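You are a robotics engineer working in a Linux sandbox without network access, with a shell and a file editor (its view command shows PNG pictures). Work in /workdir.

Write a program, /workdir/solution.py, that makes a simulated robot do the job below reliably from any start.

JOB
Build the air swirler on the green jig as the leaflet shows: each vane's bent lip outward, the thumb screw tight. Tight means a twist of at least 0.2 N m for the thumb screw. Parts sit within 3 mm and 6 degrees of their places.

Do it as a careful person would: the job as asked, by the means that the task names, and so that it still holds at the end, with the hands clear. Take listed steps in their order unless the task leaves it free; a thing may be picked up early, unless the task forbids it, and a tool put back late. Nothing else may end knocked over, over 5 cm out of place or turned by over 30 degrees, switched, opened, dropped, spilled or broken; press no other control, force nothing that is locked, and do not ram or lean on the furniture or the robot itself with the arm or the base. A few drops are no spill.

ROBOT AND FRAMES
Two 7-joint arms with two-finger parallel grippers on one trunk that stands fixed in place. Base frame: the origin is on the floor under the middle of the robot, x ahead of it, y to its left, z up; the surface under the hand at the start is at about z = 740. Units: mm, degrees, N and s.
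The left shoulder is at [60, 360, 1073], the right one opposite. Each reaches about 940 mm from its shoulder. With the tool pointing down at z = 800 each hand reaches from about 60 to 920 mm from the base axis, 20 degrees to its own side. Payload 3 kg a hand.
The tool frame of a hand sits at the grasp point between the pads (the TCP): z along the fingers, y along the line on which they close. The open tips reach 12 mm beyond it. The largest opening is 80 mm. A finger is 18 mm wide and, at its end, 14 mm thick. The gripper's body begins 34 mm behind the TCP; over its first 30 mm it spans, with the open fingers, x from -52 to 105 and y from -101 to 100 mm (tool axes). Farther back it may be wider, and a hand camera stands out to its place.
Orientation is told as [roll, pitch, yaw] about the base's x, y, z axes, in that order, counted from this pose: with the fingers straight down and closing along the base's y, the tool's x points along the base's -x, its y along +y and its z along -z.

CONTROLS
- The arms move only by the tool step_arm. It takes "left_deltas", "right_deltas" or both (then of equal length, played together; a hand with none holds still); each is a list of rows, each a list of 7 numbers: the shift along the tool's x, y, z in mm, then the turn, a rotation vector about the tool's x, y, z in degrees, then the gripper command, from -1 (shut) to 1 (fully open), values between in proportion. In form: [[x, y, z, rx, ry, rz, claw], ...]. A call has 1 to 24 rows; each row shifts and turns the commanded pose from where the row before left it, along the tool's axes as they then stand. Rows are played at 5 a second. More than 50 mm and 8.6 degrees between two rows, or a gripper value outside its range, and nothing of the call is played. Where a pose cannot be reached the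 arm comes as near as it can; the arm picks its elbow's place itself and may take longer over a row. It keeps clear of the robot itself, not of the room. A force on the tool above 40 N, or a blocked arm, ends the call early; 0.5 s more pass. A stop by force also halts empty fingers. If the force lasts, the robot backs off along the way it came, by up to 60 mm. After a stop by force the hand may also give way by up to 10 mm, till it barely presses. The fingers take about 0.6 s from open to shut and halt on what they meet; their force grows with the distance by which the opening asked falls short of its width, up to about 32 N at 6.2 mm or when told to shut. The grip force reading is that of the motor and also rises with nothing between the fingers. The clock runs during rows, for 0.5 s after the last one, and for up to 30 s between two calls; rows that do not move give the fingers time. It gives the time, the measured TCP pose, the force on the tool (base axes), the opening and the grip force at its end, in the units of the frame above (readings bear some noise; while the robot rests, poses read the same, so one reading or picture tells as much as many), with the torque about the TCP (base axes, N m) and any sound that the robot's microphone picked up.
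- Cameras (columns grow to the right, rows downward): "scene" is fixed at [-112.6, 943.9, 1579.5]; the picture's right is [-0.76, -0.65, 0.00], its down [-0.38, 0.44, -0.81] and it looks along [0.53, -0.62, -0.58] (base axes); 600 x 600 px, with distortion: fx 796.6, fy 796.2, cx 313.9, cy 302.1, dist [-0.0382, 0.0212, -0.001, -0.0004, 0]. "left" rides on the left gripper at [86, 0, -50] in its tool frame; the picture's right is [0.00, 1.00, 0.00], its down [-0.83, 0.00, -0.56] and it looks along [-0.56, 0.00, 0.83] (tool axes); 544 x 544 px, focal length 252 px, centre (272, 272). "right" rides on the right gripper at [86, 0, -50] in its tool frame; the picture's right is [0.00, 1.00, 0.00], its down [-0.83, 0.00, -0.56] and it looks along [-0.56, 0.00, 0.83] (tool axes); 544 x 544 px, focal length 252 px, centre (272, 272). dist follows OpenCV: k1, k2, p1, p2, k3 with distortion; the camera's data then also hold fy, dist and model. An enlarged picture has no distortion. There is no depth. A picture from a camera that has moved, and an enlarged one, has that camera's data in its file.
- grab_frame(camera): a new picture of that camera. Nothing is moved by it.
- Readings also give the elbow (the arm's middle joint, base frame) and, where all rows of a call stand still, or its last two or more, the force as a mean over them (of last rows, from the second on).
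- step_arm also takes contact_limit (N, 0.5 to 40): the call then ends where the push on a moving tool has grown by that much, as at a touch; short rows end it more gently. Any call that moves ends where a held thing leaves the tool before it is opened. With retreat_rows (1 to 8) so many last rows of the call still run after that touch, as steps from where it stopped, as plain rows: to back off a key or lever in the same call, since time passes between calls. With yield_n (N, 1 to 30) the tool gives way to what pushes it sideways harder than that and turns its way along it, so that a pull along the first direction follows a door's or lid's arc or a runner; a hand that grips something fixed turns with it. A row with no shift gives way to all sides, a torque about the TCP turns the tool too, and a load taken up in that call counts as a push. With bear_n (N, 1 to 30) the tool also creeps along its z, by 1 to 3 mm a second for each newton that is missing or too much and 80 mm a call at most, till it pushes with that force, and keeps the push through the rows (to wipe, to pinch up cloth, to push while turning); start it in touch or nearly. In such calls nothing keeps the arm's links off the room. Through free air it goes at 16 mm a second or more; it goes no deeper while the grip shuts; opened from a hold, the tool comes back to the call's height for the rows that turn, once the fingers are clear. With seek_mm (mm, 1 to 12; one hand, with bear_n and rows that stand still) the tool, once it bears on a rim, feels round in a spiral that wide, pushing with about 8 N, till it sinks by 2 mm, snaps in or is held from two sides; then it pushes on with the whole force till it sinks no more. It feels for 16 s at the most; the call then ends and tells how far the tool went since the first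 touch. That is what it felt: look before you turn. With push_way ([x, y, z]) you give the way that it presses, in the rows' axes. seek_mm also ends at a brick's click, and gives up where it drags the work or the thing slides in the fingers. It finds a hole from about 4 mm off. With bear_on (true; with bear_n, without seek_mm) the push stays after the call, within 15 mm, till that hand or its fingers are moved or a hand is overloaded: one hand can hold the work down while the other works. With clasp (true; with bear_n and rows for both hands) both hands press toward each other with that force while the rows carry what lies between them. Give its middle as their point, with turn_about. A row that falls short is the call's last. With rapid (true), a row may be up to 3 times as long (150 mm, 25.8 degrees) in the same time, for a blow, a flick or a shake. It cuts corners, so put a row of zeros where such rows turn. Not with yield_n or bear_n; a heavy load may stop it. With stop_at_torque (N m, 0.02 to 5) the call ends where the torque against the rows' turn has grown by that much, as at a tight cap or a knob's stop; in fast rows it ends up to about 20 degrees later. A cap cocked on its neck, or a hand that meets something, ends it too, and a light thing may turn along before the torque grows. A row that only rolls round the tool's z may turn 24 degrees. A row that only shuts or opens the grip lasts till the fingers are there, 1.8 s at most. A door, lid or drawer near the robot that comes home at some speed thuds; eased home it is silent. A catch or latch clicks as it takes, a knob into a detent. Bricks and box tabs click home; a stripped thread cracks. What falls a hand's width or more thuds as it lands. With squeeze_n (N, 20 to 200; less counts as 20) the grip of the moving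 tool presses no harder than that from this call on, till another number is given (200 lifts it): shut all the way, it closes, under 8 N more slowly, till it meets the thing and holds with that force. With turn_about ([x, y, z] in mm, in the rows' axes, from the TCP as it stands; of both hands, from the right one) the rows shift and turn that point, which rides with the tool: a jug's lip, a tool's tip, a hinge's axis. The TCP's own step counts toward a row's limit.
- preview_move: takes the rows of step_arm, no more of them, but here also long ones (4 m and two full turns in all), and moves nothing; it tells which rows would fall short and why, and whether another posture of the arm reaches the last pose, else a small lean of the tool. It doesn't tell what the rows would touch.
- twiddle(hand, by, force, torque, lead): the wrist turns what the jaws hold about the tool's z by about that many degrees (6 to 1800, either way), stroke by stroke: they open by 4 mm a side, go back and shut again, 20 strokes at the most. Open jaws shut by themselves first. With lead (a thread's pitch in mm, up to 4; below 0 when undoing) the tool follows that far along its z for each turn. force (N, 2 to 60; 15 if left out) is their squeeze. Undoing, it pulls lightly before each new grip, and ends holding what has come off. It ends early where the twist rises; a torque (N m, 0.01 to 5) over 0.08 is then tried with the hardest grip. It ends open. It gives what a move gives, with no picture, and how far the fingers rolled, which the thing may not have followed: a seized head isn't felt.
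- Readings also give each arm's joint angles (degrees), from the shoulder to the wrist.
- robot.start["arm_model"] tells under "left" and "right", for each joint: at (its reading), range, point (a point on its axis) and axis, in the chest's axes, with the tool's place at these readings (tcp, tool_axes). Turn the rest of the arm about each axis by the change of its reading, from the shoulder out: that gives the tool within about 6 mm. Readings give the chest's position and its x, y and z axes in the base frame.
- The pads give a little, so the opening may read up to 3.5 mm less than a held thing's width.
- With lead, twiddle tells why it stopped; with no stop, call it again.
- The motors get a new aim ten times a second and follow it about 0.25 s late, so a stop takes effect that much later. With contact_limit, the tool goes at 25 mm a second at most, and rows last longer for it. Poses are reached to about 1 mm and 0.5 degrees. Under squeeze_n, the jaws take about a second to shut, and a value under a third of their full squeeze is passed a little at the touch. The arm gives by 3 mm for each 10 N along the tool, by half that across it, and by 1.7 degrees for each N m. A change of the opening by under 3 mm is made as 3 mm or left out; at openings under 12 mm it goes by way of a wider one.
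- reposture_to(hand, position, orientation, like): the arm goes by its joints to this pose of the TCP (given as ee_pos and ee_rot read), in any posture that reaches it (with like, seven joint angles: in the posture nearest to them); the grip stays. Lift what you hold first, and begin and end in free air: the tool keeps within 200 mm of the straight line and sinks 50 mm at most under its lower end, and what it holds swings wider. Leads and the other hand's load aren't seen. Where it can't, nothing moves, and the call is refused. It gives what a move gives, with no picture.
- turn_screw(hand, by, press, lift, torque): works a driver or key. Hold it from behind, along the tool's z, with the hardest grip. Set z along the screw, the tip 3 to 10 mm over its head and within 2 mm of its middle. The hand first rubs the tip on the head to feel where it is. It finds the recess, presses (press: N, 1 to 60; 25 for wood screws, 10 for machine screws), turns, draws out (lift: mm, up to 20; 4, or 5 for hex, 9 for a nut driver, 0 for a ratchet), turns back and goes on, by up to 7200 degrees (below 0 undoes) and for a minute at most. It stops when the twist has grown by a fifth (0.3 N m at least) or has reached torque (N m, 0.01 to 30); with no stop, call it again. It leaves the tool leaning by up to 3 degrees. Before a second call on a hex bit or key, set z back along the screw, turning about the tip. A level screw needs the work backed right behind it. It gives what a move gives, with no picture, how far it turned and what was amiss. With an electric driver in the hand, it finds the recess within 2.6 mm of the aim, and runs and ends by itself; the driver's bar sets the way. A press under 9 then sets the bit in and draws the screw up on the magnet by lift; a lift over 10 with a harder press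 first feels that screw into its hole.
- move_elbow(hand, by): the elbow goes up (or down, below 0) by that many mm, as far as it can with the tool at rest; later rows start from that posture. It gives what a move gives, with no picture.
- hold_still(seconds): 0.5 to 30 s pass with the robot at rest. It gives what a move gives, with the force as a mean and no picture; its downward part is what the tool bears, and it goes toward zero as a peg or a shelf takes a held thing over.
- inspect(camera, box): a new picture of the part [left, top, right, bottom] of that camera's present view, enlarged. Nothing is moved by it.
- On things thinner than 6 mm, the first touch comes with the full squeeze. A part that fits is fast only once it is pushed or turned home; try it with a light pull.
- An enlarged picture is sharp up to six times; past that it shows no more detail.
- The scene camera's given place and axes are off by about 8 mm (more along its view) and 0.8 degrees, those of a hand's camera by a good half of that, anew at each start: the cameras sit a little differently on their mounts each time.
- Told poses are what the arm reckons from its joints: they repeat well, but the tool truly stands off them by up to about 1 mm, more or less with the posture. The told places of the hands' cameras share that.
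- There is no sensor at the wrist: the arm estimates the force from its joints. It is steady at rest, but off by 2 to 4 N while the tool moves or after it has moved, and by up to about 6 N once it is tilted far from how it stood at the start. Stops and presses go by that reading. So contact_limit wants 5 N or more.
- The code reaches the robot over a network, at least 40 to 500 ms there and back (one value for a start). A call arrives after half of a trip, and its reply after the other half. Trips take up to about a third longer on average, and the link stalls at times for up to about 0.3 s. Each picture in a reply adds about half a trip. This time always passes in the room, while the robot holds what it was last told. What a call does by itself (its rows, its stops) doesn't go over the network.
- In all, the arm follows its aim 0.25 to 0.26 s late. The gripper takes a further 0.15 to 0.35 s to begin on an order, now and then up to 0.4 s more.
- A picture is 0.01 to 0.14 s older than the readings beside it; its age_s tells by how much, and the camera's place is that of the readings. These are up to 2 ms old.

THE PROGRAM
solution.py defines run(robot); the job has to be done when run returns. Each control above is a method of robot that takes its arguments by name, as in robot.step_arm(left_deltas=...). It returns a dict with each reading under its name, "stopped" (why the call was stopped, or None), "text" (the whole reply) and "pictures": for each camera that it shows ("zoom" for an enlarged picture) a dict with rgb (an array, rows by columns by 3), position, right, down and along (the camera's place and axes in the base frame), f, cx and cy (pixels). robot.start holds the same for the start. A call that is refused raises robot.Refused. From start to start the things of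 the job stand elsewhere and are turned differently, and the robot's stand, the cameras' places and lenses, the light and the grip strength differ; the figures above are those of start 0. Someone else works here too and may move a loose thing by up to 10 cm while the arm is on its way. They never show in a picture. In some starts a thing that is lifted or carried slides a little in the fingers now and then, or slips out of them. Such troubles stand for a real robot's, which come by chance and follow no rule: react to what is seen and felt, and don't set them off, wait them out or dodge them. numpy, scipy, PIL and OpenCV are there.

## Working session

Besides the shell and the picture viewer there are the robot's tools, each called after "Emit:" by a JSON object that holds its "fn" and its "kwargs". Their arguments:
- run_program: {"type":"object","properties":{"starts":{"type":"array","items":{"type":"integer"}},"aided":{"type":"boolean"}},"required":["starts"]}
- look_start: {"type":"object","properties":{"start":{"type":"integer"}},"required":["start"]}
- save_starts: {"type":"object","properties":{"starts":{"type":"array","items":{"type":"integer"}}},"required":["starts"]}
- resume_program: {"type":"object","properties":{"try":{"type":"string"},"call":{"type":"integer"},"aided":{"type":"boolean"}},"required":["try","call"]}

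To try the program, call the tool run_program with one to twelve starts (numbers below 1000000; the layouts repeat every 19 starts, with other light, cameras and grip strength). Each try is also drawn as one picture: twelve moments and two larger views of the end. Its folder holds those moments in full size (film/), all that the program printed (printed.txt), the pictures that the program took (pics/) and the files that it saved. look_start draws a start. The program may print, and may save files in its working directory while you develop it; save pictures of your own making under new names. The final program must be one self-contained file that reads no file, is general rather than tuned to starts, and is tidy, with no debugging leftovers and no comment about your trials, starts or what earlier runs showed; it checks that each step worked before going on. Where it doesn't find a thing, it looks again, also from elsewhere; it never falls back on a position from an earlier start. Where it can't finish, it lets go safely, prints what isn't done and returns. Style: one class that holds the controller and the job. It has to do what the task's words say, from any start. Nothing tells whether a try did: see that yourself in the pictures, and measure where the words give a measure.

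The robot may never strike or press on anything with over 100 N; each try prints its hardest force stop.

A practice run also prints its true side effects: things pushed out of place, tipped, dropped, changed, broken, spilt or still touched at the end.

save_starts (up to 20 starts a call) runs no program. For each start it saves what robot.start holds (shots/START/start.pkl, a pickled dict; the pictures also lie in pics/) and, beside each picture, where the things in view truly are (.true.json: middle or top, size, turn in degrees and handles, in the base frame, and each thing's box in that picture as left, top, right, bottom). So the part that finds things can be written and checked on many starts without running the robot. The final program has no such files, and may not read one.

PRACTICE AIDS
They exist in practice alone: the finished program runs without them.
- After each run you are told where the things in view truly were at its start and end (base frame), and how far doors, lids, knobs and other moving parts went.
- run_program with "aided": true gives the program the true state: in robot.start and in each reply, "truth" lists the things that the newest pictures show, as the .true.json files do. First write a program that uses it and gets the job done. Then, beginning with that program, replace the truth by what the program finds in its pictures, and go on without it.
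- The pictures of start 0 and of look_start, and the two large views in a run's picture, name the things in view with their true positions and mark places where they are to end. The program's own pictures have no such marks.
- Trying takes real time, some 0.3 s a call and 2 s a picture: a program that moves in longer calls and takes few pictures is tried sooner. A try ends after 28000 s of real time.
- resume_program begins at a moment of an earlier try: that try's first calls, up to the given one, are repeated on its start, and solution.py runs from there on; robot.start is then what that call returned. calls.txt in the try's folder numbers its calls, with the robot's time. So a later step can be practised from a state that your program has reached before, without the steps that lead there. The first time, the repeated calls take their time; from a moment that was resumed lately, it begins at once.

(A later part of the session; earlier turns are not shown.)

Emit:
{"fn": "run_program", "kwargs": {"starts": [67,68,69,70,71,72,73,74,75,79,80,82]}}

```text
start 67: the program ran to its end; ended at 1521 s after 723 calls; force stops 0; side effects: none; picture: runs/025_start67/film.png
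truly, at the start (base frame, mm): back plate middle [538.0, 142.0, 773.0], turned 86.0 degrees; swirl vane middle [626.0, -111.0, 769.0], turned 7.0 degrees; swirl vane middle [630.0, -147.0, 769.0], turned 7.0 degrees; swirl vane middle [634.0, -182.0, 769.0], turned 7.0 degrees; swirl vane middle [638.0, -218.0, 769.0], turned 7.0 degrees; swirl vane middle [643.0, -254.0, 769.0], turned 7.0 degrees; swirl vane middle [647.0, -290.0, 769.0], turned 7.0 degrees; shroud plate middle [633.0, 385.0, 747.0], turned 23.0 degrees; flame cone middle [571.0, -6.0, 750.0], turned -75.0 degrees; thumb screw middle [696.0, -403.0, 754.0], turned 147.0 degrees; vane comb middle [633.0, -203.0, 745.0], turned -83.0 degrees; screw block middle [770.0, -250.0, 754.0], turned -90.0 degrees; swirler leaflet middle [1009.0, 6.0, 873.0], turned -90.0 degrees
truly, at the end (base frame, mm): back plate middle [700.0, 20.0, 785.0], turned 90.0 degrees; swirl vane middle [659.0, 23.0, 781.0], turned -139.0 degrees; swirl vane middle [677.0, -14.0, 781.0], turned -79.0 degrees; swirl vane middle [725.0, 54.0, 781.0], turned 100.0 degrees; swirl vane middle [684.0, 58.0, 781.0], turned 160.0 degrees; swirl vane middle [741.0, 16.0, 781.0], turned 40.0 degrees; swirl vane middle [718.0, -18.0, 781.0], turned -20.0 degrees; shroud plate middle [700.0, 20.0, 806.0], turned -30.0 degrees; flame cone middle [701.0, 19.0, 824.0], turned -45.0 degrees; thumb screw middle [518.0, 462.0, 762.0], turned -120.0 degrees
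CRASH KeyError('time')

start 68: the program ran to its end; ended at 759 s after 293 calls; force stops 0; side effects: none; picture: runs/025_start68/film.png
truly, at the start (base frame, mm): back plate middle [531.0, 172.0, 773.0], turned -122.0 degrees; swirl vane middle [638.0, -142.0, 769.0], turned -7.0 degrees; swirl vane middle [633.0, -178.0, 769.0], turned -7.0 degrees; swirl vane middle [629.0, -213.0, 769.0], turned -7.0 degrees; swirl vane middle [625.0, -249.0, 769.0], turned -7.0 degrees; swirl vane middle [621.0, -285.0, 769.0], turned -7.0 degrees; swirl vane middle [617.0, -321.0, 769.0], turned -7.0 degrees; shroud plate middle [503.0, 415.0, 747.0], turned -177.0 degrees; flame cone middle [885.0, -250.0, 750.0], turned 16.0 degrees; thumb screw middle [548.0, -89.0, 754.0], turned -172.0 degrees; vane comb middle [623.0, -234.0, 745.0], turned -97.0 degrees; screw block middle [720.0, -250.0, 754.0], turned -90.0 degrees
truly, at the end (base frame, mm): back plate middle [650.0, 20.0, 785.0], turned -150.0 degrees; swirl vane middle [609.0, 24.0, 781.0], turned -140.0 degrees; swirl vane middle [626.0, -14.0, 781.0], turned -79.0 degrees; swirl vane middle [674.0, 54.0, 781.0], turned 100.0 degrees; swirl vane middle [691.0, 16.0, 781.0], turned 40.0 degrees; swirl vane middle [633.0, 57.0, 781.0], turned 161.0 degrees; swirl vane middle [667.0, -18.0, 781.0], turned -20.0 degrees; shroud plate middle [650.0, 20.0, 806.0], turned 150.0 degrees; flame cone middle [650.0, 20.0, 824.0], turned 89.0 degrees; thumb screw middle [650.0, 20.0, 826.0], turned 116.0 degrees; vane comb middle [623.0, -233.0, 745.0], turned -97.0 degrees
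END 758.9

start 69: the program ran to its end; ended at 1115 s after 486 calls; force stops 0; side effects: none; picture: runs/025_start69/film.png
truly, at the start (base frame, mm): back plate middle [508.0, 184.0, 773.0], turned -173.0 degrees; swirl vane middle [514.0, -172.0, 769.0], turned -13.0 degrees; swirl vane middle [506.0, -207.0, 769.0], turned -13.0 degrees; swirl vane middle [498.0, -242.0, 769.0], turned -13.0 degrees; swirl vane middle [490.0, -278.0, 769.0], turned -13.0 degrees; swirl vane middle [482.0, -313.0, 769.0], turned -13.0 degrees; swirl vane middle [474.0, -348.0, 769.0], turned -13.0 degrees; shroud plate middle [626.0, 394.0, 747.0], turned 100.0 degrees; flame cone middle [698.0, -391.0, 750.0], turned 149.0 degrees; thumb screw middle [769.0, -186.0, 754.0], turned 64.0 degrees; vane comb middle [490.0, -262.0, 745.0], turned -103.0 degrees; screw block middle [720.0, -300.0, 754.0], turned -90.0 degrees; swirler leaflet middle [932.0, 18.0, 873.0], turned -89.0 degrees
truly, at the end (base frame, mm): back plate middle [650.0, -30.0, 785.0], turned 149.0 degrees; swirl vane middle [667.0, -68.0, 781.0], turned -20.0 degrees; swirl vane middle [609.0, -26.0, 781.0], turned -139.0 degrees; swirl vane middle [626.0, -64.0, 781.0], turned -80.0 degrees; swirl vane middle [674.0, 4.0, 781.0], turned 102.0 degrees; swirl vane middle [691.0, -34.0, 781.0], turned 41.0 degrees; swirl vane middle [633.0, 7.0, 781.0], turned 160.0 degrees; shroud plate middle [650.0, -30.0, 806.0], turned 89.0 degrees; flame cone middle [650.0, -30.0, 824.0], turned 177.0 degrees; thumb screw middle [650.0, -30.0, 826.0], turned 85.0 degrees; vane comb middle [490.0, -262.0, 745.0], turned -103.0 degrees
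END 1115.4

start 70: the program ran to its end; ended at 1519 s after 687 calls; force stops 0; side effects: none; picture: runs/025_start70/film.png
truly, at the start (base frame, mm): back plate middle [815.0, 274.0, 773.0], turned 94.0 degrees; swirl vane middle [678.0, -110.0, 769.0], turned 1.0 degrees; swirl vane middle [678.0, -146.0, 769.0], turned 1.0 degrees; swirl vane middle [679.0, -182.0, 769.0], turned 1.0 degrees; swirl vane middle [679.0, -218.0, 769.0], turned 1.0 degrees; swirl vane middle [680.0, -254.0, 769.0], turned 1.0 degrees; swirl vane middle [680.0, -290.0, 769.0], turned 1.0 degrees; shroud plate middle [721.0, 466.0, 747.0], turned -136.0 degrees; flame cone middle [887.0, -96.0, 750.0], turned 155.0 degrees; thumb screw middle [612.0, 60.0, 754.0], turned 57.0 degrees; vane comb middle [675.0, -203.0, 745.0], turned -89.0 degrees; screw block middle [820.0, -200.0, 754.0], turned -90.0 degrees
truly, at the end (base frame, mm): back plate middle [750.0, 70.0, 785.0], turned 90.0 degrees; swirl vane middle [768.0, 32.0, 781.0], turned -21.0 degrees; swirl vane middle [792.0, 66.0, 781.0], turned 40.0 degrees; swirl vane middle [727.0, 36.0, 781.0], turned -80.0 degrees; swirl vane middle [774.0, 103.0, 781.0], turned 100.0 degrees; swirl vane middle [734.0, 108.0, 781.0], turned 160.0 degrees; swirl vane middle [709.0, 74.0, 781.0], turned -140.0 degrees; shroud plate middle [751.0, 70.0, 806.0], turned -150.0 degrees; flame cone middle [750.0, 70.0, 824.0], turned 110.0 degrees; thumb screw middle [612.0, 60.0, 754.0], turned 57.0 degrees; vane comb middle [675.0, -203.0, 745.0], turned -89.0 degrees; screw block middle [820.0, -200.0, 754.0], turned -90.0 degrees; swirler leaflet middle [1052.0, 152.0, 873.0], turned -85.0 degrees
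CRASH KeyError('time')

start 71: the program ran to its end; ended at 439 s after 250 calls; force stops 0; side effects: none; picture: runs/025_start71/film.png
truly, at the start (base frame, mm): back plate middle [536.0, 267.0, 773.0], turned -158.0 degrees; swirl vane middle [484.0, -88.0, 769.0], turned 1.0 degrees; swirl vane middle [485.0, -124.0, 769.0], turned 1.0 degrees; swirl vane middle [485.0, -160.0, 769.0], turned 1.0 degrees; swirl vane middle [486.0, -196.0, 769.0], turned 1.0 degrees; swirl vane middle [486.0, -232.0, 769.0], turned 1.0 degrees; swirl vane middle [486.0, -268.0, 769.0], turned 1.0 degrees; shroud plate middle [648.0, 476.0, 747.0], turned 152.0 degrees; flame cone middle [744.0, -202.0, 750.0], turned 158.0 degrees; thumb screw middle [593.0, -353.0, 754.0], turned -3.0 degrees; vane comb middle [482.0, -181.0, 745.0], turned -89.0 degrees; screw block middle [670.0, -200.0, 754.0], turned -90.0 degrees; swirler leaflet middle [909.0, 151.0, 873.0], turned -91.0 degrees
truly, at the end (base frame, mm): back plate middle [600.0, 70.0, 785.0], turned -150.0 degrees; swirl vane middle [559.0, 74.0, 781.0], turned -140.0 degrees; swirl vane middle [618.0, 32.0, 781.0], turned -19.0 degrees; swirl vane middle [576.0, 36.0, 781.0], turned -81.0 degrees; swirl vane middle [621.0, 102.0, 781.0], turned 100.0 degrees; swirl vane middle [642.0, 66.0, 781.0], turned 39.0 degrees; swirl vane middle [583.0, 107.0, 781.0], turned 160.0 degrees; shroud plate middle [608.0, 171.0, 778.0], turned 103.0 degrees; flame cone middle [744.0, -202.0, 750.0], turned 158.0 degrees; thumb screw middle [593.0, -353.0, 754.0], turned -3.0 degrees; vane comb middle [482.0, -181.0, 745.0], turned -89.0 degrees
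Not done: shroud plate, flame cone, thumb screw, tightening - no hand can bring the shroud plate to its seat
END 439.1

start 72: the program ran to its end; ended at 915 s after 374 calls; force stops 0; side effects: none; picture: runs/025_start72/film.png
truly, at the start (base frame, mm): back plate middle [528.0, 300.0, 773.0], turned -178.0 degrees; swirl vane middle [575.0, -52.0, 769.0], turned 10.0 degrees; swirl vane middle [581.0, -87.0, 769.0], turned 10.0 degrees; swirl vane middle [587.0, -123.0, 769.0], turned 10.0 degrees; swirl vane middle [593.0, -158.0, 769.0], turned 10.0 degrees; swirl vane middle [599.0, -194.0, 769.0], turned 10.0 degrees; swirl vane middle [605.0, -229.0, 769.0], turned 10.0 degrees; shroud plate middle [612.0, 521.0, 747.0], turned -3.0 degrees; flame cone middle [791.0, -185.0, 750.0], turned 34.0 degrees; thumb screw middle [699.0, 217.0, 754.0], turned 107.0 degrees; swirler leaflet middle [872.0, 154.0, 873.0], turned -96.0 degrees; vane comb middle [587.0, -144.0, 745.0], turned -80.0 degrees; screw block middle [670.0, -150.0, 754.0], turned -90.0 degrees
truly, at the end (base frame, mm): back plate middle [600.0, 120.0, 785.0], turned 150.0 degrees; swirl vane middle [559.0, 124.0, 781.0], turned -139.0 degrees; swirl vane middle [617.0, 82.0, 781.0], turned -20.0 degrees; swirl vane middle [576.0, 87.0, 781.0], turned -80.0 degrees; swirl vane middle [624.0, 153.0, 781.0], turned 100.0 degrees; swirl vane middle [641.0, 116.0, 781.0], turned 40.0 degrees; swirl vane middle [583.0, 157.0, 781.0], turned 159.0 degrees; shroud plate middle [600.0, 120.0, 806.0], turned -31.0 degrees; flame cone middle [600.0, 120.0, 824.0], turned -61.0 degrees; thumb screw middle [600.0, 120.0, 826.0], turned 93.0 degrees
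END 915.1

start 73: the program ran to its end; ended at 1647 s after 745 calls; force stops 0; side effects: none; picture: runs/025_start73/film.png
truly, at the start (base frame, mm): back plate middle [619.0, 318.0, 773.0], turned 39.0 degrees; swirl vane middle [528.0, 28.0, 769.0], turned 38.0 degrees; swirl vane middle [550.0, -1.0, 769.0], turned 38.0 degrees; swirl vane middle [572.0, -29.0, 769.0], turned 38.0 degrees; swirl vane middle [594.0, -58.0, 769.0], turned 38.0 degrees; swirl vane middle [616.0, -86.0, 769.0], turned 38.0 degrees; swirl vane middle [638.0, -115.0, 769.0], turned 38.0 degrees; shroud plate middle [647.0, 537.0, 747.0], turned 137.0 degrees; flame cone middle [604.0, 168.0, 750.0], turned 20.0 degrees; thumb screw middle [619.0, -276.0, 754.0], turned 65.0 degrees; screw block middle [770.0, -200.0, 754.0], turned -90.0 degrees; vane comb middle [582.0, -48.0, 745.0], turned -52.0 degrees; swirler leaflet middle [926.0, 82.0, 873.0], turned -72.0 degrees
truly, at the end (base frame, mm): back plate middle [700.0, 69.0, 785.0], turned 30.0 degrees; swirl vane middle [528.0, 28.0, 769.0], turned 38.0 degrees; swirl vane middle [676.0, 35.0, 781.0], turned -81.0 degrees; swirl vane middle [572.0, -29.0, 769.0], turned 38.0 degrees; swirl vane middle [594.0, -58.0, 769.0], turned 38.0 degrees; swirl vane middle [616.0, -86.0, 769.0], turned 38.0 degrees; swirl vane middle [659.0, 73.0, 781.0], turned -139.0 degrees; shroud plate middle [647.0, 537.0, 747.0], turned 137.0 degrees; flame cone middle [604.0, 168.0, 750.0], turned 20.0 degrees; thumb screw middle [619.0, -276.0, 754.0], turned 65.0 degrees
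CRASH KeyError('time')

start 74: the program ran to its end; ended at 1261 s after 529 calls; force stops 0; side effects: none; picture: runs/025_start74/film.png
truly, at the start (base frame, mm): back plate middle [753.0, 236.0, 773.0], turned 46.0 degrees; swirl vane middle [533.0, -68.0, 769.0], turned 12.0 degrees; swirl vane middle [541.0, -103.0, 769.0], turned 12.0 degrees; swirl vane middle [548.0, -139.0, 769.0], turned 12.0 degrees; swirl vane middle [555.0, -174.0, 769.0], turned 12.0 degrees; swirl vane middle [563.0, -209.0, 769.0], turned 12.0 degrees; swirl vane middle [570.0, -244.0, 769.0], turned 12.0 degrees; shroud plate middle [686.0, 514.0, 747.0], turned -5.0 degrees; flame cone middle [834.0, -86.0, 750.0], turned 139.0 degrees; thumb screw middle [845.0, 50.0, 754.0], turned 49.0 degrees; vane comb middle [549.0, -160.0, 745.0], turned -78.0 degrees; screw block middle [770.0, -200.0, 754.0], turned -90.0 degrees
truly, at the end (base frame, mm): back plate middle [700.0, 70.0, 785.0], turned 30.0 degrees; swirl vane middle [659.0, 74.0, 781.0], turned -139.0 degrees; swirl vane middle [676.0, 36.0, 781.0], turned -80.0 degrees; swirl vane middle [682.0, 107.0, 781.0], turned 160.0 degrees; swirl vane middle [724.0, 104.0, 781.0], turned 100.0 degrees; swirl vane middle [741.0, 66.0, 781.0], turned 40.0 degrees; swirl vane middle [717.0, 32.0, 781.0], turned -20.0 degrees; shroud plate middle [700.0, 70.0, 806.0], turned -31.0 degrees; flame cone middle [700.0, 70.0, 824.0], turned 88.0 degrees; thumb screw middle [700.0, 70.0, 826.0], turned -113.0 degrees
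END 1260.9

start 75: the program ran to its end; ended at 1505 s after 770 calls; force stops 0; side effects: none; picture: runs/025_start75/film.png
truly, at the start (base frame, mm): back plate middle [502.0, 157.0, 773.0], turned 45.0 degrees; swirl vane middle [580.0, 1.0, 769.0], turned -30.0 degrees; swirl vane middle [562.0, -30.0, 769.0], turned -30.0 degrees; swirl vane middle [544.0, -61.0, 769.0], turned -30.0 degrees; swirl vane middle [526.0, -92.0, 769.0], turned -30.0 degrees; swirl vane middle [507.0, -124.0, 769.0], turned -30.0 degrees; swirl vane middle [489.0, -155.0, 769.0], turned -30.0 degrees; shroud plate middle [655.0, 420.0, 747.0], turned -147.0 degrees; flame cone middle [832.0, 79.0, 750.0], turned -71.0 degrees; thumb screw middle [794.0, -39.0, 754.0], turned -171.0 degrees; vane comb middle [530.0, -78.0, 745.0], turned -120.0 degrees; screw block middle [770.0, -150.0, 754.0], turned -90.0 degrees
truly, at the end (base frame, mm): back plate middle [700.0, 120.0, 785.0], turned 30.0 degrees; swirl vane middle [741.0, 116.0, 781.0], turned 40.0 degrees; swirl vane middle [658.0, 123.0, 781.0], turned -141.0 degrees; swirl vane middle [717.0, 82.0, 781.0], turned -20.0 degrees; swirl vane middle [676.0, 85.0, 781.0], turned -79.0 degrees; swirl vane middle [724.0, 153.0, 781.0], turned 101.0 degrees; swirl vane middle [683.0, 157.0, 781.0], turned 160.0 degrees; shroud plate middle [699.0, 119.0, 806.0], turned 150.0 degrees; flame cone middle [699.0, 119.0, 824.0], turned -77.0 degrees; thumb screw middle [615.0, 105.0, 762.0], turned 129.0 degrees; vane comb middle [530.0, -78.0, 745.0], turned -120.0 degrees; screw block middle [770.0, -150.0, 754.0], turned -90.0 degrees; swirler leaflet middle [1014.0, 48.0, 873.0], turned -93.0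 degrees
CRASH KeyError('time')

start 79: the program ran to its end; ended at 484 s after 244 calls; force stops 0; side effects: none; picture: runs/025_start79/film.png
truly, at the start (base frame, mm): back plate middle [744.0, 212.0, 773.0], turned -78.0 degrees; swirl vane middle [653.0, -132.0, 769.0], turned 16.0 degrees; swirl vane middle [663.0, -167.0, 769.0], turned 16.0 degrees; swirl vane middle [673.0, -202.0, 769.0], turned 16.0 degrees; swirl vane middle [683.0, -236.0, 769.0], turned 16.0 degrees; swirl vane middle [693.0, -271.0, 769.0], turned 16.0 degrees; swirl vane middle [703.0, -305.0, 769.0], turned 16.0 degrees; shroud plate middle [781.0, 438.0, 747.0], turned 48.0 degrees; flame cone middle [610.0, 64.0, 750.0], turned 116.0 degrees; thumb screw middle [676.0, -56.0, 754.0], turned 92.0 degrees; vane comb middle [675.0, -223.0, 745.0], turned -74.0 degrees; screw block middle [820.0, -250.0, 754.0], turned -90.0 degrees
truly, at the end (base frame, mm): back plate middle [750.0, 20.0, 785.0], turned -90.0 degrees; swirl vane middle [774.0, 54.0, 781.0], turned 100.0 degrees; swirl vane middle [710.0, 24.0, 781.0], turned -140.0 degrees; swirl vane middle [726.0, -13.0, 781.0], turned -80.0 degrees; swirl vane middle [768.0, -18.0, 781.0], turned -21.0 degrees; swirl vane middle [732.0, 54.0, 781.0], turned 160.0 degrees; swirl vane middle [792.0, 16.0, 781.0], turned 40.0 degrees; shroud plate middle [747.0, 105.0, 782.0], turned 35.0 degrees; flame cone middle [610.0, 64.0, 750.0], turned 116.0 degrees; thumb screw middle [528.0, -46.0, 754.0], turned -180.0 degrees
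Not done: shroud plate, flame cone, thumb screw, tightening - no hand can bring the shroud plate to its seat
END 484.2

start 80: the program ran to its end; ended at 1640 s after 817 calls; force stops 0; side effects: sw vane4 on the floor; picture: runs/025_start80/film.png
truly, at the start (base frame, mm): back plate middle [594.0, 153.0, 773.0], turned 92.0 degrees; swirl vane middle [725.0, -65.0, 769.0], turned -8.0 degrees; swirl vane middle [720.0, -100.0, 769.0], turned -8.0 degrees; swirl vane middle [715.0, -136.0, 769.0], turned -8.0 degrees; swirl vane middle [710.0, -171.0, 769.0], turned -8.0 degrees; swirl vane middle [705.0, -207.0, 769.0], turned -8.0 degrees; swirl vane middle [699.0, -243.0, 769.0], turned -8.0 degrees; shroud plate middle [829.0, 415.0, 747.0], turned -124.0 degrees; flame cone middle [833.0, 243.0, 750.0], turned -128.0 degrees; thumb screw middle [910.0, -128.0, 754.0], turned -30.0 degrees; vane comb middle [708.0, -156.0, 745.0], turned -98.0 degrees
truly, at the end (base frame, mm): back plate middle [800.0, 70.0, 785.0], turned 90.0 degrees; swirl vane middle [825.0, 103.0, 781.0], turned 100.0 degrees; swirl vane middle [841.0, 66.0, 781.0], turned 40.0 degrees; swirl vane middle [818.0, 32.0, 781.0], turned -20.0 degrees; swirl vane middle [-282.0, -738.0, 2.0], turned 116.0 degrees; swirl vane middle [759.0, 73.0, 781.0], turned -140.0 degrees; swirl vane middle [776.0, 36.0, 781.0], turned -80.0 degrees; shroud plate middle [829.0, 415.0, 747.0], turned -124.0 degrees; flame cone middle [833.0, 243.0, 750.0], turned -128.0 degrees; thumb screw middle [910.0, -128.0, 754.0], turned -30.0 degrees; parts bin middle [1090.0, 540.0, 800.0], turned -87.0 degrees
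CRASH KeyError('time')

start 82: the program ran to its end; ended at 765 s after 358 calls; force stops 0; side effects: none; picture: runs/025_start82/film.png
truly, at the start (base frame, mm): back plate middle [534.0, 49.0, 773.0], turned -143.0 degrees; swirl vane middle [685.0, -114.0, 769.0], turned -27.0 degrees; swirl vane middle [669.0, -147.0, 769.0], turned -27.0 degrees; swirl vane middle [653.0, -179.0, 769.0], turned -27.0 degrees; swirl vane middle [637.0, -211.0, 769.0], turned -27.0 degrees; swirl vane middle [621.0, -243.0, 769.0], turned -27.0 degrees; swirl vane middle [604.0, -275.0, 769.0], turned -27.0 degrees; shroud plate middle [671.0, 411.0, 747.0], turned -9.0 degrees; flame cone middle [872.0, -24.0, 750.0], turned -9.0 degrees; thumb screw middle [860.0, -127.0, 754.0], turned -177.0 degrees; vane comb middle [640.0, -196.0, 745.0], turned -117.0 degrees; screw block middle [820.0, -200.0, 754.0], turned -90.0 degrees
truly, at the end (base frame, mm): back plate middle [750.0, 70.0, 785.0], turned -150.0 degrees; swirl vane middle [791.0, 66.0, 781.0], turned 41.0 degrees; swirl vane middle [774.0, 104.0, 781.0], turned 101.0 degrees; swirl vane middle [733.0, 108.0, 781.0], turned 160.0 degrees; swirl vane middle [767.0, 32.0, 781.0], turned -20.0 degrees; swirl vane middle [709.0, 74.0, 781.0], turned -139.0 degrees; swirl vane middle [726.0, 36.0, 781.0], turned -79.0 degrees; shroud plate middle [750.0, 70.0, 806.0], turned -31.0 degrees; flame cone middle [750.0, 70.0, 824.0], turned -90.0 degrees; thumb screw middle [750.0, 70.0, 826.0], turned 100.0 degrees
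END 765.0
```

```bash
cd /workdir/runs; for s in 67 70 71 73; do echo "== $s"; grep -E "^ +[0-9]+ c" 025_start$s/log.txt | grep -E "DROPPED|SETBACK|< locate|> drag|> make_room|> hand_over|> lay|best" | cut -c1-130 | grep -v best | head -70; done
```

```text
== 67
  446 c237 SETBACK the fingers did not get hold of the thumb screw
  498 c263 > lay right thumb screw <530 -150 754 h0 l60>
  561 c287 DROPPED thumb screw <421 479 1052 h180 l0>
  561 c287 SETBACK the thumb screw slipped out of the fingers
  586 c301 > make_room thumb screw
  586 c301 > drag thumb screw
  636 c324 > make_room thumb screw
  636 c324 > drag thumb screw
  687 c347 > make_room thumb screw
  687 c347 > drag thumb screw
  738 c370 > make_room thumb screw
  738 c370 > drag thumb screw
  789 c393 > make_room thumb screw
  789 c393 > drag thumb screw
  839 c416 > make_room thumb screw
  839 c416 > drag thumb screw
  890 c439 > make_room thumb screw
  890 c439 > drag thumb screw
  939 c462 > make_room thumb screw
  939 c462 > drag thumb screw
  989 c485 > make_room thumb screw
  989 c485 > drag thumb screw
 1041 c508 > make_room thumb screw
 1041 c508 > drag thumb screw
 1091 c531 > make_room thumb screw
 1091 c531 > drag thumb screw
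 1142 c554 > make_room thumb screw
 1142 c554 > drag thumb screw
 1193 c577 > make_room thumb screw
 1193 c577 > drag thumb screw
 1244 c600 > make_room thumb screw
 1244 c600 > drag thumb screw
 1294 c623 > make_room thumb screw
 1294 c623 > drag thumb screw
 1356 c650 SETBACK the thumb screw is not where it was
 1390 c669 > make_room thumb screw
 1390 c669 > drag thumb screw
 1440 c692 > make_room thumb screw
 1440 c692 > drag thumb screw
 1497 c717 > make_room thumb screw
 1497 c717 > drag thumb screw
== 70
  139 c72 DROPPED vane 1 <712 -55 826 h14 l7>
  139 c72 SETBACK the vane 1 slipped out of the fingers
  182 c91 < locate None cpu 12.2
  211 c101 > hand_over right vane 1 grip<-3 0 32 h180 l24>
  291 c139 DROPPED vane 1 <752 2 827 h27 l8>
  291 c139 SETBACK the vane 1 slipped out of the fingers
  343 c160 < locate None cpu 12.5
  374 c171 > hand_over right vane 1 grip<-1 -0 33 h-0 l0>
  506 c233 DROPPED vane 1 <722 -35 822 h89 l0>
  506 c233 SETBACK the vane 1 slipped out of the fingers
  550 c252 < locate None cpu 13.6
  579 c263 > hand_over right vane 1 grip<-2 0 33 h180 l0>
  758 c349 DROPPED vane 6 <706 48 824 h64 l0>
 1054 c482 DROPPED vane 3 <721 41 831 h-80 l1>
 1054 c482 SETBACK the vane 3 slipped out of the fingers
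 1096 c501 < locate None cpu 11.8
 1135 c511 > lay right vane 3 <530 0 744 h-0 l90>
 1171 c528 > hand_over right vane 3 grip<-2 0 33 h180 l0>
 1243 c564 DROPPED vane 3 <686 -72 824 h159 l0>
 1243 c564 SETBACK the vane 3 slipped out of the fingers
 1283 c583 < locate None cpu 10.9
 1311 c593 > hand_over right vane 3 grip<-0 0 35 h180 l8>
== 71
  330 c202 SETBACK the shroud plate slipped out of the fingers
  363 c220 < locate None cpu 20.5
  392 c231 DROPPED shroud plate <610 150 854 h117 l0>
  392 c231 SETBACK the shroud plate slipped out of the fingers
  423 c249 < locate None cpu 16.0
  423 c249 > make_room shroud plate
  423 c249 > drag shroud plate
  423 c249 SETBACK no hand can bring the shroud plate to its seat
  423 c249 > make_room shroud plate
  423 c249 > drag shroud plate
  423 c249 SETBACK no hand can bring the shroud plate to its seat
  423 c249 > make_room shroud plate
  423 c249 > drag shroud plate
  423 c249 SETBACK no hand can bring the shroud plate to its seat
  423 c249 > make_room shroud plate
  423 c249 > drag shroud plate
  423 c249 SETBACK no hand can bring the shroud plate to its seat
  423 c249 > make_room shroud plate
  423 c249 > drag shroud plate
  423 c249 SETBACK no hand can bring the shroud plate to its seat
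  423 c249 > make_room shroud plate
  423 c249 > drag shroud plate
  423 c249 SETBACK no hand can bring the shroud plate to its seat
  423 c249 > make_room shroud plate
  423 c249 > drag shroud plate
  423 c249 SETBACK no hand can bring the shroud plate to its seat
== 73
  198 c109 SETBACK the vane 6 is not where it was
  664 c317 SETBACK the vane 6 was not found again
 1131 c523 SETBACK the vane 6 was not found again
 1646 c745 SETBACK the vane 6 was not found again
```

```bash
cd /workdir/runs; for s in 75 79 80 69 72 74 82 68; do echo "== $s"; grep -E "^ +[0-9]+ c" 025_start$s/log.txt | grep -E "DROPPED|SETBACK|> drag|> hand_over|> lay|> set_aside|joints" | cut -c1-110 | awk '{k=$3" "$4" "$5" "$6; if (k==p) {n++} else {if (n) print "   (+" n ")"; n=0; print}; p=k}' | head -40; done
```

```text
== 75
   72 c51 > set_aside left flame cone [520.   78.1]
   72 c51 > lay left flame cone <470 0 740 h-45 l0>
   76 c53 DROPPED flame cone <831 79 834 h135 l22>
   76 c53 SETBACK the flame cone slipped out of the fingers
  122 c79 > set_aside left flame cone [520.   80.7]
  122 c79 > lay left flame cone <470 30 740 h72 l0>
  126 c81 DROPPED flame cone <691 62 804 h130 l14>
  126 c81 SETBACK the flame cone slipped out of the fingers
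  170 c107 > set_aside left flame cone [520.   52.3]
  170 c107 > lay left flame cone <470 30 740 h108 l0>
  238 c142 DROPPED back plate <583 141 820 h114 l0>
  238 c142 SETBACK the back plate slipped out of the fingers
  592 c342 > lay right thumb screw <470 0 754 h45 l0>
  636 c365 DROPPED thumb screw <527 34 886 h69 l32>
  636 c365 SETBACK the thumb screw slipped out of the fingers
  664 c383 > drag thumb screw
   (+1)
  766 c426   joints [-17.7, -28.4, -0.7, 150.3, -0.3, 58.1, -18.2]
  776 c434 > drag thumb screw
   (+10)
 1343 c685   joints [-17.8, -28.5, -0.5, 150.5, -0.4, 57.9, -18.1]
 1366 c701 > drag thumb screw
== 79
   86 c51 > set_aside left thumb screw [520.  -70.7]
   86 c51 > lay left thumb screw <530 -60 754 h90 l0>
  432 c225 DROPPED shroud plate <754 62 854 h107 l0>
  432 c225 SETBACK the shroud plate slipped out of the fingers
  467 c243 > drag shroud plate
  467 c243 SETBACK no hand can bring the shroud plate to its seat
  467 c243 > drag shroud plate
  467 c243 SETBACK no hand can bring the shroud plate to its seat
  467 c243 > drag shroud plate
  467 c243 SETBACK no hand can bring the shroud plate to its seat
  467 c243 > drag shroud plate
  467 c243 SETBACK no hand can bring the shroud plate to its seat
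  467 c243 > drag shroud plate
  467 c243 SETBACK no hand can bring the shroud plate to its seat
  467 c243 > drag shroud plate
  467 c243 SETBACK no hand can bring the shroud plate to its seat
  467 c243 > drag shroud plate
  467 c243 SETBACK no hand can bring the shroud plate to its seat
== 80
  121 c73 DROPPED vane 2 <841 64 828 h41 l16>
  121 c73 SETBACK the vane 2 slipped out of the fingers
  180 c101 > lay left vane 2 <560 30 744 h-0 l90>
  217 c120 > hand_over right vane 2 grip<1 0 38 h180 l16>
  311 c170   joints [-17.3, -28.3, -1.1, 150.2, -0.7, 58.2, -18.0]
  570 c304   joints [-17.8, -28.5, -0.7, 150.5, -0.2, 57.9, -18.3]
  616 c328 DROPPED vane 4 <419 -480 1051 h180 l0>
  616 c328 SETBACK the vane 4 slipped out of the fingers
  628 c335   joints [-17.7, -28.6, -0.7, 150.6, -0.3, 57.6, -18.1]
  940 c489 SETBACK the vane 4 was not found again
   (+1)
 1566 c777   joints [-17.9, -28.4, -0.5, 150.3, -0.3, 58.2, -18.2]
 1640 c817 SETBACK the vane 4 was not found again
== 69
  287 c176 DROPPED vane 4 <601 -112 883 h-125 l0>
  287 c176 SETBACK the vane 4 slipped out of the fingers
  334 c197   joints [-17.8, -28.5, -0.7, 150.4, -0.1, 58.1, -18.2]
  356 c209 > lay right vane 4 <500 -90 742 h45 l90>
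  387 c226 > hand_over right vane 4 grip<-1 -0 33 h-0 l0>
  450 c263 DROPPED vane 4 <603 -77 884 h130 l0>
  450 c263 SETBACK the vane 4 slipped out of the fingers
  522 c291 > lay right vane 4 <500 -30 742 h45 l90>
  548 c306 > hand_over right vane 4 grip<-1 -0 33 h-0 l0>
  647 c364 SETBACK the fingers did not get hold of the shroud plate
  661 c370   joints [-17.5, -28.5, -0.8, 150.4, -0.8, 58.2, -17.8]
  781 c432 > lay right thumb screw <500 -60 754 h45 l0>
  844 c463   joints [-17.7, -28.5, -0.7, 150.5, -0.4, 57.9, -18.1]
== 72
  307 c166 DROPPED vane 4 <588 -162 874 h-170 l0>
  307 c166 SETBACK the vane 4 slipped out of the fingers
  410 c216 DROPPED shroud plate <602 120 857 h105 l0>
  410 c216 SETBACK the shroud plate slipped out of the fingers
  482 c245 DROPPED flame cone <690 -24 858 h-154 l0>
  482 c245 SETBACK the flame cone slipped out of the fingers
  544 c275 DROPPED flame cone <624 84 858 h109 l0>
  544 c275 SETBACK the flame cone slipped out of the fingers
  638 c323 > lay left thumb screw <470 60 754 h45 l0>
  711 c356   joints [-17.8, -28.5, -0.7, 150.4, -0.2, 58.2, -18.4]
== 74
   88 c54 > set_aside left thumb screw [520.   38.4]
   88 c54 > lay left thumb screw <530 30 754 h94 l0>
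  343 c184 DROPPED vane 4 <630 -12 878 h97 l0>
  343 c184 SETBACK the vane 4 slipped out of the fingers
  408 c214 > hand_over right vane 4 grip<-2 0 33 h180 l0>
  450 c234   joints [-17.6, -28.5, -0.7, 150.5, -0.6, 57.8, -18.0]
  606 c316 SETBACK the fingers did not get hold of the flame cone
  709 c368 DROPPED thumb screw <641 58 890 h110 l18>
  709 c368 SETBACK the thumb screw slipped out of the fingers
  901 c462 > lay right thumb screw <560 30 754 h45 l90>
  975 c496   joints [-18.0, -28.3, -0.4, 150.2, -0.4, 58.2, -18.2]
 1145 c512 SETBACK the thumb screw is not down and tight
== 82
   72 c54 > set_aside right flame cone [520.  -24.9]
   72 c54 > lay right flame cone <530 -90 740 h-90 l0>
  371 c230   joints [-17.6, -28.3, -0.8, 150.2, -0.4, 58.2, -18.2]
  423 c260 DROPPED flame cone <530 -90 835 h91 l0>
  423 c260 SETBACK the flame cone slipped out of the fingers
  506 c307 > lay right thumb screw <560 -60 754 h45 l0>
== 68
  487 c243 > lay right thumb screw <500 -30 754 h45 l0>
```

```bash
cd /workdir; cat dev/sim.py; cat src/15_vision.py src/18_locate.py
```

```text
"""offline import of the whole program, and loading of dumped states"""
import sys, pickle, glob, re, json, time
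_src=''.join(open(f).read() for f in sorted(glob.glob('/workdir/src/[0-8]*.py')))
open('/tmp/prog.py','w').write(_src); exec(compile(_src,'/tmp/prog.py','exec'))
np.set_printoptions(suppress=True,linewidth=200)
def X6(P): return np.r_[P[:3,3],rotation_vector(P)].round(1)
def P6(x): return shift(*x[:3])@turn(*x[3:6])
class Fake:
    Refused=RuntimeError
def state(path):
    d=pickle.load(open('/workdir/runs/'+path+'.pkl','rb')); r=Fake(); r.start=d.pop('start'); r.start['pictures']=d['lens']
    j=SwirlerJob(r); j.models.update(d.pop('bins')); d.pop('N')
    d['ever']={k:np.unpackbits(v)[:CELLS[...,0].size].reshape(CELLS.shape[:2]).astype(bool) for k,v in d['ever'].items()}
    d['grip'] = d['grip'] if isinstance(d.get('grip'), dict) else {}
    vars(j).update(d); return j
def load(path):
    d,r=pickle.load(open('/workdir/runs/'+path+'.pkl','rb')); v=SimpleNamespace(**d); v.read=r; v.cache={}; return v
def draw(im,v,E,col=(0,255,0),k=1):
    for p in project(v,E[:,:3]): cv2.circle(im,tuple(np.round(((p+.5)*k-.5)*16).astype(int).tolist()),12,col,-1,cv2.LINE_AA,4)
    return im
def tile(ims,cols,out='/workdir/pics/a.png',size=None):
    if size: ims=[cv2.resize(i,(size,int(size*i.shape[0]/i.shape[1])),interpolation=cv2.INTER_AREA if size<i.shape[1] else cv2.INTER_CUBIC) for i in ims]
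    h=max(i.shape[0] for i in ims); w=max(i.shape[1] for i in ims)
    o=np.zeros((h*((len(ims)+cols-1)//cols),w*cols,3),'u1')
    for k,i in enumerate(ims): o[h*(k//cols):h*(k//cols)+i.shape[0],w*(k%cols):w*(k%cols)+i.shape[1]]=i if i.ndim==3 else i[...,None]
    cv2.imwrite(out,o[...,::-1])
def case(run,n,name,count=4):
    """the job and the views of a search that began with view n"""
    S=sorted(glob.glob('/workdir/runs/%s/s*.pkl'%run),key=lambda p:int(p.split('/s')[-1][:-4])); j=state(S[-1][14:-4]); V=[]
    for k in range(n,n+count):
        v=load('%s/v%03d'%(run,k)); j.place=dict(v.read['place']); j.reading=v.read['read']; v.around=j.in_the_way(v,name); V.append(v)
    return j,V


# ------------------------------------------------------------------------------------------------ fitting shapes to pictures

def project(view, points):
    local = placed(inv(view.camera), points)
    return local[..., :2] / np.maximum(local[..., 2:], 5.0) * view.f + view.centre


def sampled(image, pixels):
    return cv2.remap(image, pixels.astype("f4"), None, cv2.INTER_LINEAR).reshape(*pixels.shape[:2], -1)


def seen_edges(view, model, pose, around=()):
    """The edge samples of a shape that neither it nor the (shape, pose) pairs around it hide, in the base frame."""
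    eye = view.camera[:3, 3]
    own_eye = placed(inv(pose), eye)
    edges = model.marks if model.outline is None else np.vstack([model.marks, outline_edges(model, own_eye)])
    lifted = edges[:, :3] + 0.6 * unit(own_eye - edges[:, :3])
    edges = carried(pose, edges[~crosses(model.solids, lifted, own_eye, -0.05)])
    pixels = project(view, edges[:, :3])
    edges = edges[np.all((pixels > 3) & (pixels < len(view.rgb) - 4), axis=1)]
    edges = edges[norm(np.cross(edges[:, 3:6], unit(edges[:, :3] - eye)), axis=1) > 0.25]
    for other, where in around:
        edges = edges[~crosses(other.solids, placed(inv(where), edges[:, :3]), placed(inv(where), eye), 0.6)]
    return edges


def pictured(view, edges):
    """Each edge sample's pixel, the way across the edge there, and whether it gets brighter (1) that way."""
    pixels = project(view, edges[:, :3])
    across = unit(project(view, edges[:, :3] + 0.2 * edges[:, 3:6]) - pixels) @ np.array([[0, 1], [-1, 0]])
    brighter = project(view, edges[:, :3] + 0.2 * unit(edges[:, 6:])) - pixels
    return pixels, across, np.sign(np.sum(brighter * across, axis=1).round(6))


def contrast(view, tint, blur, pixels, across, side):
    """The height of the step in the picture at pixels (tries by samples), counted the way that it should go."""
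    blur = 1.25 ** round(math.log(max(blur, 1.25), 1.25))
    if (tint, blur) not in view.cache:
        image = view.rgb.astype("f4")
        if tint == "warm":
            image = 70 * np.log((image[..., 1] + 8) / (image[..., 2] + 8))
        image = cv2.GaussianBlur(image, (0, 0), blur) * np.float32(math.hypot(blur, 1.2) * 2.5 / 8)
        view.cache[tint, blur] = cv2.Sobel(image, -1, 1, 0), cv2.Sobel(image, -1, 0, 1)
    steps = sum(sampled(slope, pixels) * across[:, [axis]] for axis, slope in enumerate(view.cache[tint, blur]))
    return np.where(side == 0, np.sqrt(np.mean(steps ** 2, -1)), side * steps.mean(-1))


def pixel_size(view, points):
    return np.median(placed(inv(view.camera), points)[:, 2]) / view.f


def agreement(view, model, edges, moves, step):
    """How well edge samples lie on edges of the picture after each of the moves, from -1 to 1."""
    _, across, side = pictured(view, edges)
    blur = 0.4 * step / pixel_size(view, edges[:, :3])
    steps = contrast(view, model.tint, blur, project(view, edges[:, :3] + moves[:, None]), across, side)
    return np.mean(steps / (np.abs(steps) + 15), axis=1)


def sweep(view, model, pose, plane, span, swing, step, around=()):
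    """The best of the poses that are shifted along the plane's x and y and turned about its z."""
    grid = step * np.arange(-math.ceil(span / step), math.ceil(span / step) + 1)
    moves = corners(grid, grid, [0]) @ plane[:3, :3].T
    turns = math.ceil(math.radians(swing) * model.radius / step)
    best, best_score = pose, -1.0
    for angle in np.linspace(-swing, swing, 2 * turns + 1) if turns else [0]:
        turned = plane @ turn(z=angle) @ inv(plane) @ pose
        edges = seen_edges(view, model, turned, around)
        if len(edges) >= 12:
            scores = agreement(view, model, edges, moves, step)
            if scores.max() > best_score:
                best, best_score = shift(*moves[scores.argmax()]) @ turned, scores.max()
    return best


def match_edges(view, model, edges, reach):
    """For each sample: whether the picture has an edge within reach, and the normal of the plane that holds it."""
    pixels, across, side = pictured(view, edges)
    reach = max(reach / pixel_size(view, edges[:, :3]), 2.5)
    offsets = np.linspace(-1.2 * reach, 1.2 * reach, 33)
    steps = contrast(view, model.tint, reach / 7, pixels + offsets[:, None, None] * across, across, side)
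    peak = (steps[1:-1] >= steps[:-2]) & (steps[1:-1] >= steps[2:]) & (steps[1:-1] > 6)
    weighed = np.sqrt(np.abs(steps[1:-1])) * np.exp(-0.5 * (offsets[1:-1, None] / reach) ** 2)
    best = np.where(peak, weighed, 0).argmax(0)
    before, top, after = [steps[best + i, np.arange(len(edges))] for i in range(3)]
    fraction = np.clip(0.5 * (before - after) / np.minimum(before - 2 * top + after, -1e-6), -1, 1)
    found = pixels + (offsets[best + 1] + fraction * (offsets[1] - offsets[0]))[:, None] * across
    depth = -np.sum(across * (found - view.centre), axis=1) / view.f
    return peak.any(0), unit(np.column_stack([across, depth])) @ view.camera[:3, :3].T


def refine(sights, pose, spread, reaches=(2, 1.4, 1, 0.7, 0.5, 0.4), around=(), axes=np.eye(4)):
    """Fits a pose to (view, shape) pairs, letting it go by about spread along and about the axes of a frame.

    Gives the pose and the share of the edge samples that then lie on edges of the pictures.
    """
    scaled = np.kron(np.eye(2), axes[:3, :3].T @ pose[:3, :3]) / np.reshape(spread, (6, 1))
    start, change, weight, hits = pose, np.zeros(6), scaled.T @ scaled, np.zeros(0, bool)
    axis = sights[0][1].axis
    if axis is not None:
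        weight[3 + axis, 3 + axis] += 1e4
    for reach in reaches:
        matrix, pull, hits = weight, -weight @ change, np.zeros(0, bool)
        for view, model in sights:
            edges = seen_edges(view, model, pose, around)
            if len(edges) < 12:
                continue
            found, normals = match_edges(view, model, edges, reach)
            misses = np.sum(normals * (edges[:, :3] - view.camera[:3, 3]), axis=1)
            normals = normals @ pose[:3, :3]
            slopes = np.hstack([normals, np.radians(np.cross(placed(inv(pose), edges[:, :3]), normals))])
            pixel = pixel_size(view, edges[:, :3])
            trust = found / (1 + (misses / max(reach / 2, pixel)) ** 2) ** 2 / max(0.3, reach / 3, pixel) ** 2
            matrix = matrix + slopes.T @ (slopes * trust[:, None])
            pull = pull - slopes.T @ (trust * misses)
            hits = np.r_[hits, found & (np.abs(misses) < max(0.3, pixel))]
        change = change + np.linalg.solve(matrix, pull)
        pose = start @ shift(*change[:3]) @ turn(*change[3:])
    return pose, hits.sum() / max(len(hits), 30)


def find_mount(views):
    """Where a hand's camera sits in the tool frame, from its pictures of the fingers; and how well that fits."""
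    sights = [(SimpleNamespace(**{**vars(view), "camera": np.eye(4)}), finger_marks(view.opening)) for view in views]
    across = np.arange(-10, 10.1, 1.0)
    moves = corners(across, across, np.arange(-26, 26.1, 2.0))
    scores = sum(agreement(view, model, model.marks, moves, 1.0) for view, model in sights)
    pose, quality = refine(sights, shift(*moves[scores.argmax()]), [4, 4, 8, 0.4, 0.4, 0.4],
                           (1.2, 1, 0.8, 0.6, 0.4, 0.3, 0.3))
    return MOUNT @ inv(pose), quality


# ------------------------------------------------------------------------------------------------ things in any pose

COLOURS = {"flame cone": "orange", "thumb screw": "yellow"}


def covered(view, solids, margin=0):
    """The mask of the pixels that (solid, pose) pairs cover."""
    mask = np.zeros(view.rgb.shape[:2], "u1")
    for part, pose in solids:
        points = placed(pose, part.points)
        if placed(inv(view.camera), points)[:, 2].max() > 20:
            pixels = np.clip(project(view, points), -4000, 4000)
            cv2.fillConvexPoly(mask, cv2.convexHull(np.round(16 * pixels).astype("i4")), 1, shift=4)
    return cv2.dilate(mask, np.ones((2 * margin + 1,) * 2, "u1")) > 0


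def evidence(view, name, things, margin=2):
    """For each pixel: 1 if it has a part's colour, -1 if not, and 0 where the known things leave that open."""
    rgb = cv2.GaussianBlur(view.rgb.astype("f4"), (0, 0), 1.2)
    like = colours(rgb)[COLOURS.get(name, "grey")]
    brightness, warmth = rgb.mean(-1), np.log((rgb[..., 0] + 8) / (rgb[..., 2] + 8))
    solids = [(part, pose, model.radius) for model, pose in things for part in model.solids if model is not MODELS["jig"]]
    flat = [(part, pose) for part, pose, radius in solids if radius > 65 and np.ptp(placed(pose, part.points)[:, 2]) < 13]
    tall = [(part, pose) for part, pose, radius in solids if radius <= 65 or np.ptp(placed(pose, part.points)[:, 2]) >= 13]
    hidden = covered(view, tall, margin)
    image = np.where(like, 1, -1).astype("f4")
    if name in COLOURS:
        large = covered(view, [(part, pose) for part, pose, radius in solids if radius > 112], 8)
        return image * ~large * (like | ~hidden)
    for ground in flat:
        ground = covered(view, [ground], 3) & like & ~hidden
        if name in VANES and ground.sum() > 200:
            level = np.percentile(brightness[ground], 80)
            dark = (0.63 - brightness[ground] / level) * 7
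            cool = (np.median(warmth[ground & (brightness >= level)]) + 0.05 - warmth[ground]) * 20
            image[ground] = np.clip(np.minimum(dark, cool), -1, 1)
        else:
            image[ground] = 0
    return image * ~hidden


def cover(view, image, skin_points, normals, poses):
    """For each pose, the image summed over the area that a surface then shows to the camera."""
    local = inv(view.camera) @ poses
    points = skin_points @ local[:, :3, :3].transpose(0, 2, 1) + local[:, None, :3, 3]
    areas = np.maximum(0, -np.sum(normals @ local[:, :3, :3].transpose(0, 2, 1) * points, -1)) / norm(points, axis=-1)
    pixels = points[..., :2] / np.maximum(points[..., 2:], 5.0) * view.f + view.centre
    return np.sum(areas * sampled(image, pixels)[..., 0], axis=1)


def poses_from(rotations, origins):
    poses = np.tile(np.eye(4), (len(origins), 1, 1))
    poses[:, :3, :3], poses[:, :3, 3] = rotations.as_matrix(), origins
    return poses


def silhouette_poses(views, images, model, centre, radius):
    """Poses near a point in which a shape best fills the evidence of several views, the best first."""
    def blurred(size):
        return [cv2.GaussianBlur(image, (0, 0), size / pixel_size(view, [centre])) for view, image in zip(views, images)]

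    across = np.arange(-radius, radius + 1, 6.0)
    grid = corners(centre[0] + across, centre[1] + across, TABLE + np.arange(3, 100, 6.0))
    votes = sum(sampled(image, project(view, grid).reshape(len(across), -1, 2)).ravel()
                for view, image in zip(views, blurred(model.radius / 4)))
    spots = []
    for _ in range(3):
        spots.append(grid[votes.argmax()])
        votes[norm(grid - spots[-1], axis=1) < 1.2 * model.radius] = -math.inf
    random, (points, normals) = np.random.default_rng(0), facets(model.solids, 320)
    turns = np.vstack([(Rotation.from_euler("z", yaw, degrees=True) * Rotation.create_group("O")).as_quat()
                       for yaw in (0, 45)])
    poses = poses_from(Rotation.from_quat(np.tile(turns, (3, 1))), np.repeat(spots, len(turns), axis=0))
    for keep, size, rounds in ((144, 0.16, 5), (40, 0.1, 12), (16, 0.05, 14), (12, 0.025, 10)):
        soft, poses, step = blurred(max(0.04, size / 2) * model.radius), poses[:keep], size * model.radius
        for _ in range(rounds):
            moves = random.normal(size=(len(poses) * 10, 6)) * (np.arange(len(poses) * 10) % 10 / 9)[:, None]
            tries = np.repeat(poses, 10, axis=0) @ poses_from(Rotation.from_rotvec(1.6 * size * moves[:, 3:]),
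                                                              step * moves[:, :3])
            scores = sum(cover(view, image, points - model.middle, normals, tries)
                         for view, image in zip(views, soft)).reshape(-1, 10)
            poses = tries[np.arange(len(poses)) * 10 + scores.argmax(1)][np.argsort(-scores.max(1))]
    return poses @ shift(*-model.middle)


def mismatch(model, first, second):
    """How far apart two poses of a thing are, in mm and in degrees."""
    error = inv(first) @ second
    if model.axis is None:
        return norm(error[:3, 3]), norm(rotation_vector(error))
    return norm(error[:3, 3]), angle_between(error[:3, model.axis], np.eye(3)[model.axis])


def rested(name, pose, things, angle, reach):
    """The nearest pose in which a part rests squarely on the table or on a thing, if one is that near; else None."""
    model = MODELS["vane" if name in VANES else name]
    if name == "thumb screw":
        pose = pose @ turn(x=math.degrees(math.atan2(-pose[2, 1], pose[2, 2])))
    middle, found = placed(pose, model.middle), [(1.0, None)]
    tops = [(placed(where, other.solids[0].points)[:, 2].max(), other.solids[0], where) for other, where in things]
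    floors = [TABLE] + [top for top, part, where in tops if distance(part, placed(inv(where), [[*middle[:2], top - 1]]))[0] < 0]
    for rest, floor in itertools.product(RESTS[name], floors):
        level = pose @ inv(rest)
        resting = turn(z=heading(level)) @ rest
        way = middle - placed(resting, model.middle)
        found.append((max(abs(way[2] - floor) / reach, angle_between(level[:3, 2], [0, 0, 1]) / angle),
                      shift(*way[:2], floor) @ resting))
    return min(found, key=lambda option: option[0])[1]


def best_pose(views, name, model, centre, radius, hints=()):
    """The pose, however turned, in which several views show a thing near a point; and how well it fits them."""
    around, sights, starts = views[0].around, [(view, model) for view in views], list(hints)
    for pose in silhouette_poses(views, [evidence(view, name, view.around) for view in views], model, centre, radius):
        if all(sum(mismatch(model, pose, other)) > 7 for other in starts):
            starts.append(pose)
    if name in VANES:
        starts += [starts[len(hints)] @ shift(3.8, 2, 17.8) @ turn(*flip) @ shift(-3.8, -2, -17.8) for flip in 180 * np.eye(3)]

    def judged(pose):
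        points = placed(pose, model.points)
        depths = [distance(part, placed(inv(where), points)) for other, where in around for part in other.solids]
        buried = np.mean(np.min([points[:, 2] - TABLE, *depths], axis=0) < -2)
        return (1 - 2 * buried) * np.mean([refine([(view, model)], pose, [0.5] * 3 + [0.2] * 3, (0.8, 0.5, 0.4), view.around)[1]
                                           for view in views])

    found = []
    for pose in starts:
        if "plate" in name:
            pose = max((refine(sights, pose @ turn(z=spin), [8] * 6, (5, 3, 2, 1), around) for spin in range(0, 60, 10)),
                       key=lambda fit: fit[1])[0]
        pose, _ = refine(sights, pose, [4, 4, 4, 8, 8, 8], (3, 2.5, 2, 1.4, 1, 0.7, 0.5, 0.4), around)
        found.append((pose, judged(pose)))
        pose = rested(name, pose, around, *((30, 10) if name in VANES else (90, 40)))
        if pose is not None:
            pose, _ = refine(sights, pose, [4, 4, 0.05, 0.05, 0.05, 8], (3, 2, 1.4, 1, 0.7, 0.5), around)
            found.append((pose, judged(pose) + 0.05))
    return max(found, key=lambda fit: fit[1])
```

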